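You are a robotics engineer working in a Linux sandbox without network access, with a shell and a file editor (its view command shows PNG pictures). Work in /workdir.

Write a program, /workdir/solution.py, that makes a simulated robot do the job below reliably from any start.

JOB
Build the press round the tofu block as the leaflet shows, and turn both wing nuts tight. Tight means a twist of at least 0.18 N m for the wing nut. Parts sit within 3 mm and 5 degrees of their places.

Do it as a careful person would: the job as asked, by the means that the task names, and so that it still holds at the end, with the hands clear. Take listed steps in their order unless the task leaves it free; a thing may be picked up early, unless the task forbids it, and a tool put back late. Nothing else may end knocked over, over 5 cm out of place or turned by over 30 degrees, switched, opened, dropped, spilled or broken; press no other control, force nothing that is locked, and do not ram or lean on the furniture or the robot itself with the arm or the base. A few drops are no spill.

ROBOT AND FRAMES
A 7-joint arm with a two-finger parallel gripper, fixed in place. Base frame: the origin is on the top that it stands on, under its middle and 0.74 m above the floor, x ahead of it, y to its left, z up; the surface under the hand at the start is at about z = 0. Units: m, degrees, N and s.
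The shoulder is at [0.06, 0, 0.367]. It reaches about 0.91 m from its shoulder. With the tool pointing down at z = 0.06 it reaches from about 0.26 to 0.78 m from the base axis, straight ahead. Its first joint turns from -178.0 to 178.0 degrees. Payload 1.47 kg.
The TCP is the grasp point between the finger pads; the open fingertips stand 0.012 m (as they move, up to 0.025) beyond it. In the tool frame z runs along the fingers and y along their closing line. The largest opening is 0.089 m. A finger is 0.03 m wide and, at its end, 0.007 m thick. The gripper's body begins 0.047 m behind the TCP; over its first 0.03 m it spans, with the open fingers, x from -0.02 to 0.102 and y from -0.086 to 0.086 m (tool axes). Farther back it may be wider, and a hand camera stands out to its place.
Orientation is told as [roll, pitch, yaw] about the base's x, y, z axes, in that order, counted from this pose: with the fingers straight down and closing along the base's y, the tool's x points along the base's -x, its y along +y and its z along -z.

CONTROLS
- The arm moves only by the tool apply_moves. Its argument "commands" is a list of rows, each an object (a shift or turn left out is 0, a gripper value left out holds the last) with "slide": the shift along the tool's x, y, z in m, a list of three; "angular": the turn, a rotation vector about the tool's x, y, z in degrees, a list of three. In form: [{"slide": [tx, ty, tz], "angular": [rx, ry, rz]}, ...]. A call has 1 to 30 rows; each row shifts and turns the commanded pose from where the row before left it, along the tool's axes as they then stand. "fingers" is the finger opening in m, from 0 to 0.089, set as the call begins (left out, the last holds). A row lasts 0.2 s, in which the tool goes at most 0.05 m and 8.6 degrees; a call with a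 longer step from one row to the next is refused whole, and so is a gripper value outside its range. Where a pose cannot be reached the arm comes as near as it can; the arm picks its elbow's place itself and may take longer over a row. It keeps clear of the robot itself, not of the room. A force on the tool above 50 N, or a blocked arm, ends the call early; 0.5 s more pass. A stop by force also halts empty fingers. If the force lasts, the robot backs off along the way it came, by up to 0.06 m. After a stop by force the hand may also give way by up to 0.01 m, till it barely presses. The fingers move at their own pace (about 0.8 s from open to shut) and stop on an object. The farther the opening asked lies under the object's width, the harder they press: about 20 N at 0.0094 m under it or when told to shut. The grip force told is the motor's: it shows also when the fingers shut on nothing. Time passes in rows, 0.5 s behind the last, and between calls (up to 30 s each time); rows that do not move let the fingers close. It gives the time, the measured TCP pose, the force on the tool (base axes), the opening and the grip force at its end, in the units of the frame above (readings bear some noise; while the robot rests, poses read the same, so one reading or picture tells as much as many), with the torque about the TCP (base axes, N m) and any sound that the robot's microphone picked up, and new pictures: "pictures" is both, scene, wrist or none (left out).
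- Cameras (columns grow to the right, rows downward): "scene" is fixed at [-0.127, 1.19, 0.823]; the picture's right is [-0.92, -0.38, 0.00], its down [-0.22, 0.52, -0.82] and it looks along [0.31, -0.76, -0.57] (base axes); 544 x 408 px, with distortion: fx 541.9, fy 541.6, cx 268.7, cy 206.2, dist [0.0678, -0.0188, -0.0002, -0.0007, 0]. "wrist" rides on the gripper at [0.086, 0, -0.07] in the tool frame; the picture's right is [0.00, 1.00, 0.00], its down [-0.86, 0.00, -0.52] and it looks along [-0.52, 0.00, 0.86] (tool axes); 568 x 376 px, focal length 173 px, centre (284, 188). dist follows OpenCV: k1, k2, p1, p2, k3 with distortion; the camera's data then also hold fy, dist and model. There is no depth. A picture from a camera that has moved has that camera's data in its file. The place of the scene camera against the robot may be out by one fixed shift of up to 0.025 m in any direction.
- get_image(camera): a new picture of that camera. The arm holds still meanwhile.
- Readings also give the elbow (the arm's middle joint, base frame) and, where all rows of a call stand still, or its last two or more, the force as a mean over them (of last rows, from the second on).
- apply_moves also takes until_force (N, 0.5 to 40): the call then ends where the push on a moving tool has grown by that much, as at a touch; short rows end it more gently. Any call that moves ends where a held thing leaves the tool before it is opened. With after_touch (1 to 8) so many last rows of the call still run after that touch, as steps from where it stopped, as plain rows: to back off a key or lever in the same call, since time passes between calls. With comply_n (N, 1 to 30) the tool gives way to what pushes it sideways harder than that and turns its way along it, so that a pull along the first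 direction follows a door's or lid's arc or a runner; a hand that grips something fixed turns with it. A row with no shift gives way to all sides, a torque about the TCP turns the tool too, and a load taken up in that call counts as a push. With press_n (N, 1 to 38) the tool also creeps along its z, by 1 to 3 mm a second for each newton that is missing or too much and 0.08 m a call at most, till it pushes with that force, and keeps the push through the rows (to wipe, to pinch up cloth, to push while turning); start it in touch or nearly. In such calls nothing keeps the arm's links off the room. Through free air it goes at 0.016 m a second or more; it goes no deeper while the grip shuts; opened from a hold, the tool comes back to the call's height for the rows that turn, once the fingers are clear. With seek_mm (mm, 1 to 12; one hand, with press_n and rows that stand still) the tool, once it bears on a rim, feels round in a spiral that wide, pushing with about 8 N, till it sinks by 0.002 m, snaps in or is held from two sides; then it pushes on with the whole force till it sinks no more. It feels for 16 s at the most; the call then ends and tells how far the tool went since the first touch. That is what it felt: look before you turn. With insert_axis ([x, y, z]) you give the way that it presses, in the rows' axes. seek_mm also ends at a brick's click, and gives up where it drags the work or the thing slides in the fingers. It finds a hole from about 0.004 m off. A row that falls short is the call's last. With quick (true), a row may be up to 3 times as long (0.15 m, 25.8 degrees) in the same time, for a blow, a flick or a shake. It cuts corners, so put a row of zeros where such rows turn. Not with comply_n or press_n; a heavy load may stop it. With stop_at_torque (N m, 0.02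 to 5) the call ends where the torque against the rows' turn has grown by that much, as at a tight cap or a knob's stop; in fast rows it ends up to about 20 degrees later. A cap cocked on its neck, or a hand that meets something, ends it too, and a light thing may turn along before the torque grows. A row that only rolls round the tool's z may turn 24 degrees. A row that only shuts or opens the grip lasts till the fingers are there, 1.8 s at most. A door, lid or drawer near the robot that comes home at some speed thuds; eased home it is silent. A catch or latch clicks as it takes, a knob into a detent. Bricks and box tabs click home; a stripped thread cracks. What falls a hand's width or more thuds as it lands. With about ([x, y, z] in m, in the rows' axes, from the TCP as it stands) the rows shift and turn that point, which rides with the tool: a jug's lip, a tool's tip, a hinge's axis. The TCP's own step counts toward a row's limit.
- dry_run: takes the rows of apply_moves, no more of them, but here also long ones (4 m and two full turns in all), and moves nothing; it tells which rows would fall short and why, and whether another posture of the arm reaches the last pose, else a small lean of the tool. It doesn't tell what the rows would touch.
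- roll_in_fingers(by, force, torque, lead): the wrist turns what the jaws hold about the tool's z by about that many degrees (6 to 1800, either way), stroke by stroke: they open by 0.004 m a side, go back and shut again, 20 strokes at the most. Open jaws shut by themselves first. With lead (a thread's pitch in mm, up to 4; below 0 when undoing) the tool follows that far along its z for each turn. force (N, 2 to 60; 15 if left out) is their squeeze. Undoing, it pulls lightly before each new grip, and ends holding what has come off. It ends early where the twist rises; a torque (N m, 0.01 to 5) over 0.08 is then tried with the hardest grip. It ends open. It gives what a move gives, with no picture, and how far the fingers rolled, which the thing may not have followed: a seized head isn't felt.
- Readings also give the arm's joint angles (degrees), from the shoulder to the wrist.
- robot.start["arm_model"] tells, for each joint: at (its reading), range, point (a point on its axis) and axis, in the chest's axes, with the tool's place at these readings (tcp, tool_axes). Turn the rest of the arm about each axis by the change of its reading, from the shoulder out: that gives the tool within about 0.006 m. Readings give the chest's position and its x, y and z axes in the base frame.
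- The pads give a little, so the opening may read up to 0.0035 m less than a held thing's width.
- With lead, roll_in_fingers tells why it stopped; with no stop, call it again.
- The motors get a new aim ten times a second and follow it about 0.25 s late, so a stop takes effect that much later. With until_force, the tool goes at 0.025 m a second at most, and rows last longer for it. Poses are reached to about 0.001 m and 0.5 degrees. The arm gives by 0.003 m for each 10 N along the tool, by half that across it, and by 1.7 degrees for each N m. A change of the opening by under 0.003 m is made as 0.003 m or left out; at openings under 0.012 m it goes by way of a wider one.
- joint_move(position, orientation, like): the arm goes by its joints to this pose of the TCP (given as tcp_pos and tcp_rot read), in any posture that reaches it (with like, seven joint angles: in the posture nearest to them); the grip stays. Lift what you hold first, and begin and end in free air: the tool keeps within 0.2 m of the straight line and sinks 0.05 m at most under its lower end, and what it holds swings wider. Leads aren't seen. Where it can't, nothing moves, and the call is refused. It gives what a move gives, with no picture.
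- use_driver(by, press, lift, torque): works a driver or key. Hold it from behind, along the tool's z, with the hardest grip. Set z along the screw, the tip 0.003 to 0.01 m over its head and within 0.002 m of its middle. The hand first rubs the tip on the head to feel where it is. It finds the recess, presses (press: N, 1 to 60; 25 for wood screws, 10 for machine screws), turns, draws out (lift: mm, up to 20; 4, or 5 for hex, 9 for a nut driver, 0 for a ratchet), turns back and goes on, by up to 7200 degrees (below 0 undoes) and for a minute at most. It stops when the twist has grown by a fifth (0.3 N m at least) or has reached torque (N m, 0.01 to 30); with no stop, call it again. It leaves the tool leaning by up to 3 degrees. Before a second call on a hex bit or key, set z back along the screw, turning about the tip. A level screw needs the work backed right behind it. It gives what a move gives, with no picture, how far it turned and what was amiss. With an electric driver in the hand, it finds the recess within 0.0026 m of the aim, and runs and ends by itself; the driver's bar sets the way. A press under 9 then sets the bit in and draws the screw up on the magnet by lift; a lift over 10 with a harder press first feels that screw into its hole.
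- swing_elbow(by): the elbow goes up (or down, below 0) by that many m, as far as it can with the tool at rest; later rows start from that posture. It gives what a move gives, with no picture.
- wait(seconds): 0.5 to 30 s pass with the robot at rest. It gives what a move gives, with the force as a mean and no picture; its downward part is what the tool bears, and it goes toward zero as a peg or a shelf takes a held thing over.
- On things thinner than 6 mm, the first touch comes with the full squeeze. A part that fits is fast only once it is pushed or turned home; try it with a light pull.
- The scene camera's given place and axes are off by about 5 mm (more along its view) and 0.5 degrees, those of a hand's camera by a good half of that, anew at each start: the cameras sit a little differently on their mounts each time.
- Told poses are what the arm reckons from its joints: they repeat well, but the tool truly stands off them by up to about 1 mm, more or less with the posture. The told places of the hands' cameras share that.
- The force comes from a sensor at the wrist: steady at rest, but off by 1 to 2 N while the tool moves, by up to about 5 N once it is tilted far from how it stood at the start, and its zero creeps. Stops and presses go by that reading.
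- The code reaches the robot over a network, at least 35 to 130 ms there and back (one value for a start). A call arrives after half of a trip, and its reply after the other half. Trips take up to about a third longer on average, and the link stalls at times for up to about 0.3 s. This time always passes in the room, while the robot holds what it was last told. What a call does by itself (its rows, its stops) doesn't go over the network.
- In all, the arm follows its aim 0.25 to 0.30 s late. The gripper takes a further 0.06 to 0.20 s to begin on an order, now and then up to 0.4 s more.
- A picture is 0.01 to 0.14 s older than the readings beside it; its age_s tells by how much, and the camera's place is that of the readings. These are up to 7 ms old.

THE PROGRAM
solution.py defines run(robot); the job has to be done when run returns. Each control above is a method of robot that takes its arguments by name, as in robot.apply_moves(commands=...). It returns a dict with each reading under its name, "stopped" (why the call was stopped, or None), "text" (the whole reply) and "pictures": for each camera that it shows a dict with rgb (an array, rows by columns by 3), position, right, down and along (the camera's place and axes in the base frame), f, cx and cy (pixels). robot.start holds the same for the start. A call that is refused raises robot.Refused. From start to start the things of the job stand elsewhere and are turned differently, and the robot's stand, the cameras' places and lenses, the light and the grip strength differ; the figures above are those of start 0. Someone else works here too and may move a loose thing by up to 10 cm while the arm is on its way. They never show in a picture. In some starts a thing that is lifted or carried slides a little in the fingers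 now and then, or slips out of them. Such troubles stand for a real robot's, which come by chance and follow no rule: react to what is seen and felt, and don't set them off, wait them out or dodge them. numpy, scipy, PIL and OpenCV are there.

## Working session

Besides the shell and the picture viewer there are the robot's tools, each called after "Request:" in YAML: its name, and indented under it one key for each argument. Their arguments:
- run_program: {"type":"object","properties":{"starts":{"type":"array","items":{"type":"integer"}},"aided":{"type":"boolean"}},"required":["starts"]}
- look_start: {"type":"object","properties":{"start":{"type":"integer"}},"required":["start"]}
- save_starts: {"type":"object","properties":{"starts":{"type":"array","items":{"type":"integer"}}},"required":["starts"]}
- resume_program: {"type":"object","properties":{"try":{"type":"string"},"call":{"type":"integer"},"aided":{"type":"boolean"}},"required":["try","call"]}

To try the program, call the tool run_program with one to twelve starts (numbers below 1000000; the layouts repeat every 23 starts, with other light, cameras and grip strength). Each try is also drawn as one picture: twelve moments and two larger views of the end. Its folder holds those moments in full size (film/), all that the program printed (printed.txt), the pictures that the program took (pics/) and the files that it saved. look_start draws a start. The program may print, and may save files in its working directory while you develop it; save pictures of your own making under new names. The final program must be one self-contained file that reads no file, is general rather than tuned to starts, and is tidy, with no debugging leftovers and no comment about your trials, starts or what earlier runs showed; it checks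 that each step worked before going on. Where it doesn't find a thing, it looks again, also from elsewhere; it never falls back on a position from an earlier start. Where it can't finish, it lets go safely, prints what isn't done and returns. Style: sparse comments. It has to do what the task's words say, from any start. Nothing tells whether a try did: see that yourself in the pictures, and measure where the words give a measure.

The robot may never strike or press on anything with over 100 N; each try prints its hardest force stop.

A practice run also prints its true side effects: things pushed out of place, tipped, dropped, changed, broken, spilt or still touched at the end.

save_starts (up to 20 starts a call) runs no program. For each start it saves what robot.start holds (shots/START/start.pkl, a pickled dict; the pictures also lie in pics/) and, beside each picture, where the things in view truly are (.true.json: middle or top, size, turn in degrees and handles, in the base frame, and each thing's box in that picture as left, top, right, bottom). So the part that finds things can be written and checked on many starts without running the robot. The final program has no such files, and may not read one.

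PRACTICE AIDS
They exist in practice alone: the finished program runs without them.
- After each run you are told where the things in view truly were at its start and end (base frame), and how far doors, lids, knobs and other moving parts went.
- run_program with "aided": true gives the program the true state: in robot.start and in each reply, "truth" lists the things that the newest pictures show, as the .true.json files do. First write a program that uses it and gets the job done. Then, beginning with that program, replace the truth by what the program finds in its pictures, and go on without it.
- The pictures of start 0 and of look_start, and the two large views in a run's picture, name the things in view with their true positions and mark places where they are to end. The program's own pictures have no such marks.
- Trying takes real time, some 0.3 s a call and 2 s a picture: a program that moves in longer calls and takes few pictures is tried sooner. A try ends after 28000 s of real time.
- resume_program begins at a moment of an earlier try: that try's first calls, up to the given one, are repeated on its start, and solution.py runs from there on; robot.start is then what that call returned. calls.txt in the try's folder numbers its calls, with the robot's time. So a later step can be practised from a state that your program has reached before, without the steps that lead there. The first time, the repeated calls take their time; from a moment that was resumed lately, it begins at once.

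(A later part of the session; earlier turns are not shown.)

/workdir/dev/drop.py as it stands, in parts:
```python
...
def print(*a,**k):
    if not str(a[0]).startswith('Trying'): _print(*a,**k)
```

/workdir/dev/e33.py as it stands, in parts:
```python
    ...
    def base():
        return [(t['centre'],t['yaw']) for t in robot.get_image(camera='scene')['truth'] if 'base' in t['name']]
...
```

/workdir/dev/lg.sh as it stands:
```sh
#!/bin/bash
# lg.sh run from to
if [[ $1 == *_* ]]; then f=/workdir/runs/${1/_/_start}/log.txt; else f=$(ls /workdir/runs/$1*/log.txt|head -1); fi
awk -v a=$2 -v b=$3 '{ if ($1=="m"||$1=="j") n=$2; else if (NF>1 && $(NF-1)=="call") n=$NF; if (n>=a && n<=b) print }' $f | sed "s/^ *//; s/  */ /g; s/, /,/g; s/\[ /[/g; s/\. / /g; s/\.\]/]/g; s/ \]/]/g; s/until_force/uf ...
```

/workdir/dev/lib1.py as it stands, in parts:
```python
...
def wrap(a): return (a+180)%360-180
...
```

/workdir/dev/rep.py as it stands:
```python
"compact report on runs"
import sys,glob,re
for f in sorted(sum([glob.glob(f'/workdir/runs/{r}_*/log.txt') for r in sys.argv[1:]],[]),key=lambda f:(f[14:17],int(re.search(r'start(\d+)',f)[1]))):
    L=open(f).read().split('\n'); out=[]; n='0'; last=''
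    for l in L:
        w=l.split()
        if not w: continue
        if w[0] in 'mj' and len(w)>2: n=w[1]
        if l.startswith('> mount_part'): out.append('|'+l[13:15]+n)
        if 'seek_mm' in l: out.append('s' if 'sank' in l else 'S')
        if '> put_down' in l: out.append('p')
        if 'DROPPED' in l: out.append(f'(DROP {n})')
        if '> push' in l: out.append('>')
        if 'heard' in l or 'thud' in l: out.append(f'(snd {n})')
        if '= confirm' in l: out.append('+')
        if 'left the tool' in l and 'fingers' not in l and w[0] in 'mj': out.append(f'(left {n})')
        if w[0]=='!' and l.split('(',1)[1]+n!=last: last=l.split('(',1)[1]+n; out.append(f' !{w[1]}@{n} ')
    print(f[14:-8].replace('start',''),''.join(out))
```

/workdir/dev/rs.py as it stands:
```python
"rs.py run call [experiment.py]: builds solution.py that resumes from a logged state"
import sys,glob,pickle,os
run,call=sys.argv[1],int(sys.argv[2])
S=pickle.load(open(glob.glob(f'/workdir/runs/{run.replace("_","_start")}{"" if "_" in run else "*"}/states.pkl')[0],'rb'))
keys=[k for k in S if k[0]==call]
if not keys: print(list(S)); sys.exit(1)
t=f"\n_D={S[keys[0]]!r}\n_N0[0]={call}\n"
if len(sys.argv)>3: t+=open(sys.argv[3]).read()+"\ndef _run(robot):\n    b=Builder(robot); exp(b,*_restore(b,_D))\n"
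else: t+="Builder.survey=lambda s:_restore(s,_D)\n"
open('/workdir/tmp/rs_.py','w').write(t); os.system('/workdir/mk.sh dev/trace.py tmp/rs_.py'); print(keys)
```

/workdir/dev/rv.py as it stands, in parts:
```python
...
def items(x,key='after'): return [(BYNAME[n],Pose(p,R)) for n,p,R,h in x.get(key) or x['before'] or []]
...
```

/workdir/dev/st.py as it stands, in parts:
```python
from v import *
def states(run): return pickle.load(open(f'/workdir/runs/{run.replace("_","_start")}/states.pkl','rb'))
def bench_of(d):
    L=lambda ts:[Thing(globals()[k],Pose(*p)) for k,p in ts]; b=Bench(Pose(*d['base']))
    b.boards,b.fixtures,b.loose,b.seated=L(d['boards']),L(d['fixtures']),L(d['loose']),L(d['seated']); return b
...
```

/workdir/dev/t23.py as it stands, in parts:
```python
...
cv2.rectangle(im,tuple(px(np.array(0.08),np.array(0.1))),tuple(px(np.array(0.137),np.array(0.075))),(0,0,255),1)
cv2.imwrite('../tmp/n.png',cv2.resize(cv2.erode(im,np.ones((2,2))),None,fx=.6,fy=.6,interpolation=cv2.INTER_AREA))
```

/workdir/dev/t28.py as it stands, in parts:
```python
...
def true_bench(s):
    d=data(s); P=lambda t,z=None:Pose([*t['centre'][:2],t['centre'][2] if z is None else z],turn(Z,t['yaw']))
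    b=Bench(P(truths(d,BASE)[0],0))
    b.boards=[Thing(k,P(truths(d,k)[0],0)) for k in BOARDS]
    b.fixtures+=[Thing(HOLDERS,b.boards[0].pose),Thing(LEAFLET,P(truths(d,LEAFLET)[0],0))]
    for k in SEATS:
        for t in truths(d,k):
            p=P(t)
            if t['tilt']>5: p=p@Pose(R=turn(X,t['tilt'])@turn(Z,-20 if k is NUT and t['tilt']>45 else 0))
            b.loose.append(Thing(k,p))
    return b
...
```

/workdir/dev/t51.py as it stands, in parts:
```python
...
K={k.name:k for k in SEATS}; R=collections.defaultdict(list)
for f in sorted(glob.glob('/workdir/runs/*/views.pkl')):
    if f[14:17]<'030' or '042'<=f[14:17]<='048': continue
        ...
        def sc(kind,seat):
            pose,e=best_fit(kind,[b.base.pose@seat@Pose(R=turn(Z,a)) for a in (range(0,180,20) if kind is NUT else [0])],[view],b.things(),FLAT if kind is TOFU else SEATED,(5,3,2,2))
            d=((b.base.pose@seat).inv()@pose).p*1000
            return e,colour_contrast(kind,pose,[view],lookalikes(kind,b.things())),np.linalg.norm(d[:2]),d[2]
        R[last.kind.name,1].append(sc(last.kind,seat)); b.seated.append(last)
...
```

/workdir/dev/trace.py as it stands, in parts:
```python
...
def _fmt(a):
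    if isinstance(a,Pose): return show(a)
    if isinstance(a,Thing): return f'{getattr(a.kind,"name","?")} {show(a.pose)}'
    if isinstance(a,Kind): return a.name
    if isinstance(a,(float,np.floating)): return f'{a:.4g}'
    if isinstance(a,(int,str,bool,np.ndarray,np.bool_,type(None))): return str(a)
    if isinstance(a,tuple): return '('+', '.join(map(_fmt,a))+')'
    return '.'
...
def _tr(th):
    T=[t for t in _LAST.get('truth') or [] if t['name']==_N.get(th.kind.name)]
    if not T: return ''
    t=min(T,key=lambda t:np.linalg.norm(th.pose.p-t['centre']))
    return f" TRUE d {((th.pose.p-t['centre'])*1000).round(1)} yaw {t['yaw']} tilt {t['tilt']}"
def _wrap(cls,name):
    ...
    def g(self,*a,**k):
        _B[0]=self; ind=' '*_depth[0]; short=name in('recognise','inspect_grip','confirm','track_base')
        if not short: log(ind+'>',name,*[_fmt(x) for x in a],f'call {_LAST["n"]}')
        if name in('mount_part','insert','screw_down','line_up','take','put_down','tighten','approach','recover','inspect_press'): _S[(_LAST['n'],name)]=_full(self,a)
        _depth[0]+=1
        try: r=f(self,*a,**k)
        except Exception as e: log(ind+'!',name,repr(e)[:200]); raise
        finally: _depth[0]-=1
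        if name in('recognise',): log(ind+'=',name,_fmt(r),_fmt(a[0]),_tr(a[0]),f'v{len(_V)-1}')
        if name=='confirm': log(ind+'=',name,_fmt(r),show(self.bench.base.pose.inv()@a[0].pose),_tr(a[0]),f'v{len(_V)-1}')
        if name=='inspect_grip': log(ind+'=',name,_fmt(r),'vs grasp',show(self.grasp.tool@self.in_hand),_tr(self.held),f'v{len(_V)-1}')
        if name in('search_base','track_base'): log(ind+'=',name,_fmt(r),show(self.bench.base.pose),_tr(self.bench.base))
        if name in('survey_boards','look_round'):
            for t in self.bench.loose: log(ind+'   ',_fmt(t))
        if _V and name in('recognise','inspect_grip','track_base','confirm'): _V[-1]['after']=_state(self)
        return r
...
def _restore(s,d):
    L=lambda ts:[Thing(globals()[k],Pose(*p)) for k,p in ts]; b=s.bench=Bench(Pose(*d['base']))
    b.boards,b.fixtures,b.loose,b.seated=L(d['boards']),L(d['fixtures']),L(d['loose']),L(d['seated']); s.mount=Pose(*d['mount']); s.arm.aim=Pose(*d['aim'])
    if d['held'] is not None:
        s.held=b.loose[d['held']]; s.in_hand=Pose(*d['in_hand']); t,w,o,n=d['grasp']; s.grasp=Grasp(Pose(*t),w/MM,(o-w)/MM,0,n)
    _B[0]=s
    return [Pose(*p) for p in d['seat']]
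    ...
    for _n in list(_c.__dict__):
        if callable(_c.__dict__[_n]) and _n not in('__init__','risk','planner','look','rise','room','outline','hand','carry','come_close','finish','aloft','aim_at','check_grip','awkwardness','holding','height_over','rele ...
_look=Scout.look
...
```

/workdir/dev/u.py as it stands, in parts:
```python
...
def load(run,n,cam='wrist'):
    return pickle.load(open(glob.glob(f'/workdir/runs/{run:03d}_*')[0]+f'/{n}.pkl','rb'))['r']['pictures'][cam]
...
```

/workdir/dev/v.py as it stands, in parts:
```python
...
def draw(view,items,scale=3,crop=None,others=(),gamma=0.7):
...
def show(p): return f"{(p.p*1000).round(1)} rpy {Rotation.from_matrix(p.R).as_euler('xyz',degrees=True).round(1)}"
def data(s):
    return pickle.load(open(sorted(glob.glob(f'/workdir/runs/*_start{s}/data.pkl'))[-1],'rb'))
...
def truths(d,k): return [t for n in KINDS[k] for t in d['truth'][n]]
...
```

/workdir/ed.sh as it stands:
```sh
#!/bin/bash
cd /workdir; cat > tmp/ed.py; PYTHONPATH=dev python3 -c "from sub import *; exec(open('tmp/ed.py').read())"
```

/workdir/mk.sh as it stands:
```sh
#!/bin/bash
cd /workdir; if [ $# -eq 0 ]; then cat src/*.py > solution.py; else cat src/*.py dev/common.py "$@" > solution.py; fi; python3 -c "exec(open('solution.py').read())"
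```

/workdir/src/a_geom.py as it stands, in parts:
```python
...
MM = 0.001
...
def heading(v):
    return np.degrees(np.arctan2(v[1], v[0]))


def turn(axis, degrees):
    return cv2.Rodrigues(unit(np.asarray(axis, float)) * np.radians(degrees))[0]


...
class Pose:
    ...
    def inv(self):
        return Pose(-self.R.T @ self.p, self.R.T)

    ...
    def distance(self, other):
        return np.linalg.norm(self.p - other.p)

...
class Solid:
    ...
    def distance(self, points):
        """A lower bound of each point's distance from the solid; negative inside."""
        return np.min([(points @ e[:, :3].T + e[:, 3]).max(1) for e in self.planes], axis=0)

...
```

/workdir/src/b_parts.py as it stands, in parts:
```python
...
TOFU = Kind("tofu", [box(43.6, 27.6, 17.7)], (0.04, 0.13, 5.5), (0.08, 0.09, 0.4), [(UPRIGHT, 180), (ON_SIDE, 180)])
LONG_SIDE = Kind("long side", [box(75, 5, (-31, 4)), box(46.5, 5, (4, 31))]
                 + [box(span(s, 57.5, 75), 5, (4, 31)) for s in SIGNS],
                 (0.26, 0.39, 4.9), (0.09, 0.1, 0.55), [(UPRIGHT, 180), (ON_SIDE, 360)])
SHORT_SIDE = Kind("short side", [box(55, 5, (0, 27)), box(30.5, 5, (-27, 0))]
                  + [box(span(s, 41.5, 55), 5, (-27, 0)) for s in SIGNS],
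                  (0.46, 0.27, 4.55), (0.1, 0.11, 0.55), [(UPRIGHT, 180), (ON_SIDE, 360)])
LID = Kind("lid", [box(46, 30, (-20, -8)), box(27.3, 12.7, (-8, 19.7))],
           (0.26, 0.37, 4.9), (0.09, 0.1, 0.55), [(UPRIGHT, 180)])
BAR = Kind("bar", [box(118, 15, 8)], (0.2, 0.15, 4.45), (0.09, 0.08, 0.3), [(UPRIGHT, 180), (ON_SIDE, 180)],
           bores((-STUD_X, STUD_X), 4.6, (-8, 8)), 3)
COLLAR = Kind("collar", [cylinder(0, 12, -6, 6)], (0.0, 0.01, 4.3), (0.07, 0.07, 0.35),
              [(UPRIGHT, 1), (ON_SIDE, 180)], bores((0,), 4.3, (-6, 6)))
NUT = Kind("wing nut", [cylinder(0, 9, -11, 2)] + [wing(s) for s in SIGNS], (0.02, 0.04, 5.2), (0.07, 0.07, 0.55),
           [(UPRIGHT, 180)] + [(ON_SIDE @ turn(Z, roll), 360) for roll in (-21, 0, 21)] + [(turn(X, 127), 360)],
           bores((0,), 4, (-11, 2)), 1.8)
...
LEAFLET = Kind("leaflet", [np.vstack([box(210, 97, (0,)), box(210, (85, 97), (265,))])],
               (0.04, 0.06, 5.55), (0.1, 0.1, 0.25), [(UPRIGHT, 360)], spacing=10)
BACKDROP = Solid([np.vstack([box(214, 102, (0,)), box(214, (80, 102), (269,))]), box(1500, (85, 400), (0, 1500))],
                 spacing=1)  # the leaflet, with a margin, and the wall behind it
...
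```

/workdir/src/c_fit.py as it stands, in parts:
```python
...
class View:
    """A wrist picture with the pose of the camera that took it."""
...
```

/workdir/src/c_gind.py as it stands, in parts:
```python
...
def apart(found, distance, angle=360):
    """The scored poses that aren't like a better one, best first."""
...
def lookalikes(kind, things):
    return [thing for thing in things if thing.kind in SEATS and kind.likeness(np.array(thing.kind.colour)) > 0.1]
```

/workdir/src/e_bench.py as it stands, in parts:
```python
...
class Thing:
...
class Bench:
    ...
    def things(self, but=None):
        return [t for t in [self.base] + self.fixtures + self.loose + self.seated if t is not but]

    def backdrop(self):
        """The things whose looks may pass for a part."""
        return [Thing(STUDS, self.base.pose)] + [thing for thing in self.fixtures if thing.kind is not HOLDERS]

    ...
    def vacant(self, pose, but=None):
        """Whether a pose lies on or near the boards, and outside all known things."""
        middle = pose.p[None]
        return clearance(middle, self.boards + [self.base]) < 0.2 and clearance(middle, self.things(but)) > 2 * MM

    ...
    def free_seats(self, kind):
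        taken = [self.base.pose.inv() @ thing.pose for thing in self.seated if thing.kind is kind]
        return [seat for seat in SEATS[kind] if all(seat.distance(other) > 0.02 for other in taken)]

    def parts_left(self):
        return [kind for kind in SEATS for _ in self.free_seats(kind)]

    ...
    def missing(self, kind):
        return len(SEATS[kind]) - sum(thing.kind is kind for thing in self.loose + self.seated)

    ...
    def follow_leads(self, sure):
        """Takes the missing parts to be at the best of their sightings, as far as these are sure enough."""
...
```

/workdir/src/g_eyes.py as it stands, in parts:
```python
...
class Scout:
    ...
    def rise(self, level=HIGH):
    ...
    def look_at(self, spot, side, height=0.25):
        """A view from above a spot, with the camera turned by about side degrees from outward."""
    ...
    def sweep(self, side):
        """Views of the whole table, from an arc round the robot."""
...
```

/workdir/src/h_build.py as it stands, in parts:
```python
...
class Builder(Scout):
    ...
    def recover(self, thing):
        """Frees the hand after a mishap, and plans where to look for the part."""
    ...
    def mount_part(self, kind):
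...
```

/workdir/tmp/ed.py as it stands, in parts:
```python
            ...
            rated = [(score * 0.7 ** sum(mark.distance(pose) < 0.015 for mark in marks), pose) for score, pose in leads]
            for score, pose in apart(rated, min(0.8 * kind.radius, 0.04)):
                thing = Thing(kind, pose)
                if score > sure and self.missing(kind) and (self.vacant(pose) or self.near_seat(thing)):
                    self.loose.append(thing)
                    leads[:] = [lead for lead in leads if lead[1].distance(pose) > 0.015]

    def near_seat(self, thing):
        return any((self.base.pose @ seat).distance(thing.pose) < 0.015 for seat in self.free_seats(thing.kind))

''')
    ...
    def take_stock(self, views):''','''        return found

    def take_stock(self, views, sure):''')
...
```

```bash
cd /workdir; ./mk.sh && echo built; diff <(cat tmp/src_052/*.py) <(cat src/*.py) | grep -c '^[<>]'; sed -n 262,276p src/f_plan.py; sed -n 160,210p src/g_eyes.py; sed -n '/def recover/,/def awkward/p;/def mount_part/,/^def helix/p' src/h_build.py
```

```text
built
201
                if len(under):
                    tool = pose.inv() @ lane @ pinch(np.array([lead, 0, under.max()]), side, 0, 0)
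                    yield Shove(tool, lane.x * length, 0.5, True)

    def slides(self, pose):
        """The free lanes from a pose: how cramped the part would be at each one's end, its pose there, and shoves."""
        kind, floor, surface = self.kind, self.bench.floor, pose(self.kind.surface[::3])
        others = self.bench.things(self.thing)
        least = np.clip(clearance(surface, others) - 1.5 * MM, -4 * MM, MM)
        on_wing_tips = kind is NUT and pose.tilt > 160  # It topples when it is pushed across its wings.
        for yaw in heading(pose.x) + (np.array([-105, -90, -75, 75, 90, 105]) if on_wing_tips else np.arange(0, 360, 15)):
            lane = Pose(pose.p * [1, 1, 0], turn(Z, yaw))
            for length in (0.025, 0.04, 0.06) + (0.085, 0.11, 0.14, 0.17, 0.2) * int(kind.radius > 0.05):
                track = np.vstack([surface + lane.x * (length - short) for short in (0, 0.008, 0.016)])
                if clearance(track, others) < least or np.any(track[:, 2] < floor(track) - 4 * MM):
        thing.pose = nearest_twin(kind, pose, thing.pose)
        return score

    def look_round(self, spot, side):
        """Checks the loose parts near a spot, and looks there for those that are missing."""
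        bench, views = self.bench, [self.look_at(spot, side - 160), self.look_at(spot, side)]
        for thing in [thing for thing in bench.loose if np.linalg.norm((thing.pose.p - spot)[:2]) < 0.15]:
            score, pose = bench.settle(*thing, views, bench.things(thing))
            if score > 0.4:
                thing.pose = pose
            else:
                bench.loose.remove(thing)
        for kind in filter(bench.missing, SEATS):
            bench.leads[kind] += bench.rummage(kind, views, spot, 0.16)
            if kind is bench.parts_left()[0] and np.linalg.norm((bench.base.pose.p - spot)[:2]) < 0.16:
                seated = [bench.fit_in_seat(kind, seat, views) for seat in bench.free_seats(kind)]
                bench.leads[kind] += [(score + 0.1, pose) for score, pose in seated if score > 0.4]

    def plan_search(self):
        """Starts afresh: where parts were lost, then the press and the boards, then the whole table (None)."""
        bench = self.bench
        places = [(0, Pose(p).at_height(0)) for p in self.trail + [t.pose.p for t in [bench.base] + bench.boards]]
        spots = [pose.p for _, pose in apart(places, 0.07)]
        self.agenda = [(spot, side, sure) for side, sure in SEARCHES for spot in [None, *spots]][1:] + [(None, 0, SURE)]
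        bench.leads = {kind: [] for kind in SEATS}

    def find(self, kind):
        """The loose parts of a kind. Those that are missing are searched for."""
        bench = self.bench
        while self.agenda:
            spot, side, sure = self.agenda[0]
            bench.follow_leads(sure)
            if not bench.missing(kind) or (spot is None and any(thing.kind is kind for thing in bench.loose)):
                break
            self.agenda.pop(0)
            with contextlib.suppress(Failed):
                if spot is None:
                    bench.take_stock(self.sweep(side - 100) + [self.look_at(t.pose.p, side) for t in bench.boards], sure)
                else:
                    self.look_round(spot, side)
        bench.follow_leads(0.45)
        parts = [thing for thing in bench.loose if thing.kind is kind]
        if not parts:
            raise Failed(f"the {kind.name} wasn't found")
        return parts
    def recover(self, thing):
        """Frees the hand after a mishap, and plans where to look for the part."""
        if self.holding():
            return self.put_down()
        last_seen = thing.pose.p
        if self.held:
            self.release()
            slipped = thing.pose.p
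            self.trail[:0] = slipped + 0.04 * unit(last_seen - slipped), (slipped + last_seen) / 2, last_seen
            self.plan_search()
        else:
            self.agenda.insert(0, (last_seen, *SEARCHES[0]))
        if thing in self.bench.loose:
            self.bench.loose.remove(thing)
        self.rise()
        self.arm.grip(WIDE_OPEN)

    def awkwardness(self, thing):
    def mount_part(self, kind):
        thing, self.trail = None, self.trail if any(map(self.bench.missing, SEATS)) else []
        self.plan_search()
        for _ in range(25):
            parts = self.find(kind)
            thing = thing if thing in parts else min(parts, key=self.awkwardness)
            for step in self.attempt, self.recover, self.recover:
                try:
                    step(thing)
                    break
                except Failed as trouble:
                    print(f"Trying again: {trouble}.")
                    self.mishaps += [self.target] * (step == self.attempt)
                    self.bench.phantoms += [Thing(*thing)] * (isinstance(trouble, Lost) and not self.held)
            if thing in self.bench.seated:
                return
            if self.held:
                break
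        raise Failed(f"the {kind.name} couldn't be fitted")


def helix(tool, axis, angle, step, pitch=THREAD_PITCH):
```

```bash
cd /workdir; ./ed.sh <<'E'
sub('f_plan','''        for yaw in heading(pose.x) + (np.array([-105, -90, -75, 75, 90, 105]) if on_wing_tips else np.arange(0, 360, 15)):
            lane = Pose(pose.p * [1, 1, 0], turn(Z, yaw))''','''        for yaw in (-105, -90, -75, 75, 90, 105) if on_wing_tips else range(0, 360, 15):
            lane = Pose(pose.p * [1, 1, 0], turn(Z, heading(pose.x) + yaw))''')
sub('g_eyes','''                    bench.take_stock(self.sweep(side - 100) + [self.look_at(t.pose.p, side) for t in bench.boards], sure)
''','''                    views = self.sweep(side - 100) + [self.look_at(pose.p, side) for _, pose in bench.boards]
                    bench.take_stock(views, sure)
''')
sub('e_bench','''            for score, pose in apart(rated, min(0.8 * kind.radius, 0.04)):
                thing = Thing(kind, pose)
                if score > sure and self.missing(kind) and (self.vacant(pose) or self.near_seat(thing)):
                    self.loose.append(thing)
                    leads[:] = [lead for lead in leads if lead[1].distance(pose) > 0.015]

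    def near_seat(self, thing):
        return any((self.base.pose @ seat).distance(thing.pose) < 0.015 for seat in self.free_seats(thing.kind))
''','''            for score, pose in apart(rated, 0.02):
                seated = any((self.base.pose @ seat).distance(pose) < 0.015 for seat in self.free_seats(kind))
                if score > sure and self.missing(kind) and (seated or self.vacant(pose)):
                    self.loose.append(Thing(kind, pose))
                    leads[:] = [lead for lead in leads if lead[1].distance(pose) > 0.02]
''')
sub('dev/t28.py','Thing(LEAFLET,P','Thing(BACKDROP,P')
sub('dev/t51.py','lookalikes(kind,b.things()))','lookalikes(kind,b.things()),b.backdrop())')
sub('dev/st.py','Thing(globals()[k],Pose(*p))','Thing(globals()[k.replace("LEAFLET","BACKDROP")],Pose(*p))')
sub('dev/trace.py','Thing(globals()[k],Pose(*p))','Thing(globals()[k.replace("LEAFLET","BACKDROP")],Pose(*p))')
E
grep -l "take_stock" dev/*.py; export OMP_NUM_THREADS=1 OPENBLAS_NUM_THREADS=1; cd dev; time python3 t51.py
```

```text
('bar', 0) 16 edge [0.14 0.17 0.21 0.29 0.3 ] con [-0.11 -0.07 -0.01  0.06  0.1 ]
('bar', 1) 16 edge [0.65 0.76 0.83 0.86 0.87] con [0.14 0.16 0.27 0.34 0.4 ] xy [0.57 0.97 2.12] z [-1.21 -0.58  0.31]
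('collar', 0) 32 edge [0.2  0.23 0.29 0.47 0.58] con [-0.02 -0.    0.01  0.05  0.14]
('collar', 1) 31 edge [0.63 0.65 0.75 0.82 0.89] con [0.19 0.33 0.56 0.65 0.66] xy [0.69 1.05 1.74] z [-0.39  0.12  0.83]
('lid', 0) 16 edge [0.3  0.31 0.37 0.45 0.46] con [-0.    0.04  0.09  0.12  0.33]
('lid', 1) 16 edge [0.59 0.64 0.73 0.82 0.91] con [0.29 0.44 0.54 0.68 0.73] xy [1.07 1.39 1.71] z [-1.18 -0.15  1.88]
('long side', 0) 42 edge [0.11 0.14 0.23 0.35 0.51] con [-0.08 -0.05 -0.01 -0.    0.02]
('long side', 1) 41 edge [0.76 0.84 0.87 0.9  0.91] con [0.26 0.37 0.51 0.62 0.66] xy [0.58 1.13 1.8 ] z [-0.65  0.    1.15]
('short side', 0) 36 edge [0.21 0.25 0.37 0.53 0.64] con [-0.01 -0.01  0.    0.02  0.03]
('short side', 1) 32 edge [0.71 0.75 0.82 0.86 0.9 ] con [0.1  0.12 0.26 0.5  0.57] xy [0.69 1.19 1.85] z [-0.59  0.05  1.05]
('tofu', 1) 21 edge [0.57 0.65 0.79 0.87 0.89] con [0.4  0.48 0.71 0.83 0.85] xy [0.77 1.28 1.49] z [-0.29 -0.    0.15]
('wing nut', 0) 30 edge [0.   0.   0.25 0.32 0.38] con [0.   0.   0.1  0.16 0.25]
('wing nut', 1) 30 edge [0.57 0.62 0.74 0.82 0.83] con [0.21 0.33 0.44 0.58 0.64] xy [0.87 1.62 2.54] z [-0.14  0.09  0.46]
real	0m11.913s
user	0m11.441s
sys	0m0.428s
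```

```bash
cd /workdir; cat > dev/t52.py <<'E'
"replays take_stock on the survey's views; prints the weakest true score and the best phantom of each kind"
from st import *
import re
def mk(x,m=Pose()): return View(dict(rgb=cv2.imdecode(x['png'],1),f=x['f'],cx=x['c'][0],cy=x['c'][1]),Pose(*x['cam'])@m,Pose(*x['tool']),x['w'])
seen=set()
for f in sorted(glob.glob('/workdir/runs/*/views.pkl'))[::-1]:
    run=f.split('/')[-2]; lay=int(run.split('start')[1])%23
    if lay in seen or lay%2!=int(sys.argv[1]): continue
    try:
        S=pickle.load(open(f.replace('views','states'),'rb')); L=open(f.replace('views.pkl','log.txt')).read()
        if 'survey' not in L[:300]: continue
    except Exception: continue
    seen.add(lay); V=pickle.load(open(f,'rb')); d=S[min(S)]; m=Pose(*d['mount']); b=bench_of(d); old=b.loose
    b.loose=[t for t in old if t.kind in(LONG_SIDE,SHORT_SIDE)]
    views=[mk(x,m) for x in V[:7]]+[mk(x) for x in V[11:15]]
    leads={}
    fl=b.follow_leads
    def spy(s):
        for k,l in b.leads.items(): leads.setdefault(k,[]).extend(l)
        fl(s)
    b.follow_leads=spy
    b.take_stock(views,0.5); b.follow_leads(0.4); out=[]
    for k in (TOFU,LID,BAR,COLLAR,NUT):
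        T=[t for t in old if t.kind is k]; l=leads.get(k,[])
        tr=[max([s for s,p in l if p.distance(t.pose)<0.006],default=0) for t in T]
        ph=max([s for s,p in l if all(p.distance(t.pose)>0.02 for t in T)],default=0)
        ok=all(any(t.kind is k and t.pose.distance(o.pose)<0.006 for t in b.loose) for o in T)
        out.append(f"{k.name[-3:]} {min(tr):.2f}/{ph:.2f}{'' if ok else '!!'}")
    print(run,' '.join(out),flush=True)
E
cd dev; export OMP_NUM_THREADS=1 OPENBLAS_NUM_THREADS=1; (python3 t52.py 0 > ../tmp/o0.txt 2>&1 &  python3 t52.py 1 > ../tmp/o1.txt 2>&1; wait); cat ../tmp/o0.txt ../tmp/o1.txt
```

```text
052_start6 ofu 0.82/0.33 lid 0.60/0.30 bar 0.89/0.36 lar 0.71/0.00 nut 0.64/0.00
052_start14 ofu 0.91/0.38 lid 0.72/0.32 bar 0.77/0.00 lar 0.81/0.00 nut 0.71/0.00
048_start16 ofu 0.81/0.34 lid 0.66/0.00 bar 0.87/0.00 lar 0.73/0.00 nut 0.67/0.00
Traceback (most recent call last):
  File "/workdir/dev/t52.py", line 13, in <module>
    seen.add(lay); V=pickle.load(open(f,'rb')); d=S[min(S)]; m=Pose(*d['mount']); b=bench_of(d); old=b.loose
                                                    ~~~^^^
ValueError: min() iterable argument is empty
052_start9 ofu 0.82/0.00 lid 0.65/0.00 bar 0.79/0.00 lar 0.77/0.00 nut 0.65/0.00
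052_start5 ofu 0.88/0.37 lid 0.69/0.35 bar 0.82/0.00 lar 0.84/0.00 nut 0.69/0.00
040_start7 ofu 0.85/0.32 lid 0.78/0.00 bar 0.82/0.00 lar 0.86/0.00 nut 0.71/0.00
040_start15 ofu 0.78/0.38 lid 0.67/0.00 bar 0.68/0.00 lar 0.73/0.00 nut 0.65/0.00
Traceback (most recent call last):
  File "/workdir/dev/t52.py", line 28, in <module>
    out.append(f"{k.name[-3:]} {min(tr):.2f}/{ph:.2f}{'' if ok else '!!'}")
                                ~~~^^^^
ValueError: min() iterable argument is empty
```

```bash
cd /workdir; sed -i "s/if 'survey' not in L\[:300\]: continue/if 'survey' not in L[:300] or not S: continue/; s/{min(tr):.2f}/{min(tr,default=-1):.2f}/" dev/t52.py; cd dev; export OMP_NUM_THREADS=1 OPENBLAS_NUM_THREADS=1; (timeout 550 python3 t52.py 0 > ../tmp/o0.txt 2>&1 &  timeout 550 python3 t52.py 1 > ../tmp/o1.txt 2>&1; wait); cat ../tmp/o0.txt ../tmp/o1.txt
```

```text
052_start6 ofu 0.82/0.33 lid 0.60/0.30 bar 0.89/0.36 lar 0.71/0.00 nut 0.64/0.00
052_start14 ofu 0.91/0.38 lid 0.72/0.32 bar 0.77/0.00 lar 0.81/0.00 nut 0.71/0.00
048_start16 ofu 0.81/0.34 lid 0.66/0.00 bar 0.87/0.00 lar 0.73/0.00 nut 0.67/0.00
040_start10 ofu 0.88/0.40 lid 0.75/0.00 bar 0.88/0.00 lar 0.82/0.00 nut 0.75/0.00
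038_start8 ofu 0.78/0.00 lid 0.60/0.00 bar 0.89/0.00 lar 0.51/0.00 nut 0.50/0.00
038_start12 ofu 0.89/0.35 lid 0.74/0.00 bar 0.91/0.34 lar 0.84/0.00 nut 0.76/0.00
038_start0 ofu 0.91/0.32 lid 0.81/0.33 bar 0.75/0.00 lar 0.83/0.00 nut 0.76/0.00
034_start22 ofu 0.79/0.00 lid 0.74/0.32 bar 0.80/0.00 lar 0.62/0.00 nut 0.67/0.00
034_start20 ofu 0.73/0.34 lid 0.62/0.31 bar 0.63/0.00 lar 0.69/0.00 nut 0.55/0.00
025_start4 ofu 0.88/0.32 lid 0.69/0.00 bar 0.73/0.00 lar 0.81/0.00 nut 0.73/0.00
025_start2 ofu 0.81/0.36 lid 0.68/0.00 bar 0.89/0.00 lar 0.73/0.00 nut 0.69/0.00
052_start9 ofu 0.82/0.00 lid 0.65/0.00 bar 0.79/0.00 lar 0.77/0.00 nut 0.65/0.00
052_start5 ofu 0.88/0.37 lid 0.69/0.35 bar 0.82/0.00 lar 0.84/0.00 nut 0.69/0.00
040_start7 ofu 0.85/0.32 lid 0.78/0.00 bar 0.82/0.00 lar 0.86/0.00 nut 0.71/0.00
040_start15 ofu 0.78/0.38 lid 0.67/0.00 bar 0.68/0.00 lar 0.73/0.00 nut 0.65/0.00
040_start11 ofu 0.87/0.00 lid -1.00/0.45 bar 0.91/0.00 lar 0.70/0.33 nut 0.67/0.00
038_start3 ofu 0.63/0.35 lid 0.63/0.00 bar 0.63/0.00 lar 0.62/0.00 nut 0.65/0.00
036_start13 ofu 0.83/0.00 lid 0.76/0.32 bar 0.83/0.00 lar 0.57/0.00 nut 0.73/0.00
034_start17 ofu 0.83/0.00 lid 0.57/0.00 bar 0.84/0.00 lar 0.76/0.00 nut 0.63/0.00
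030_start1 ofu 0.85/0.37 lid 0.52/0.00 bar 0.84/0.00 lar 0.58/0.33 nut 0.75/0.00
```

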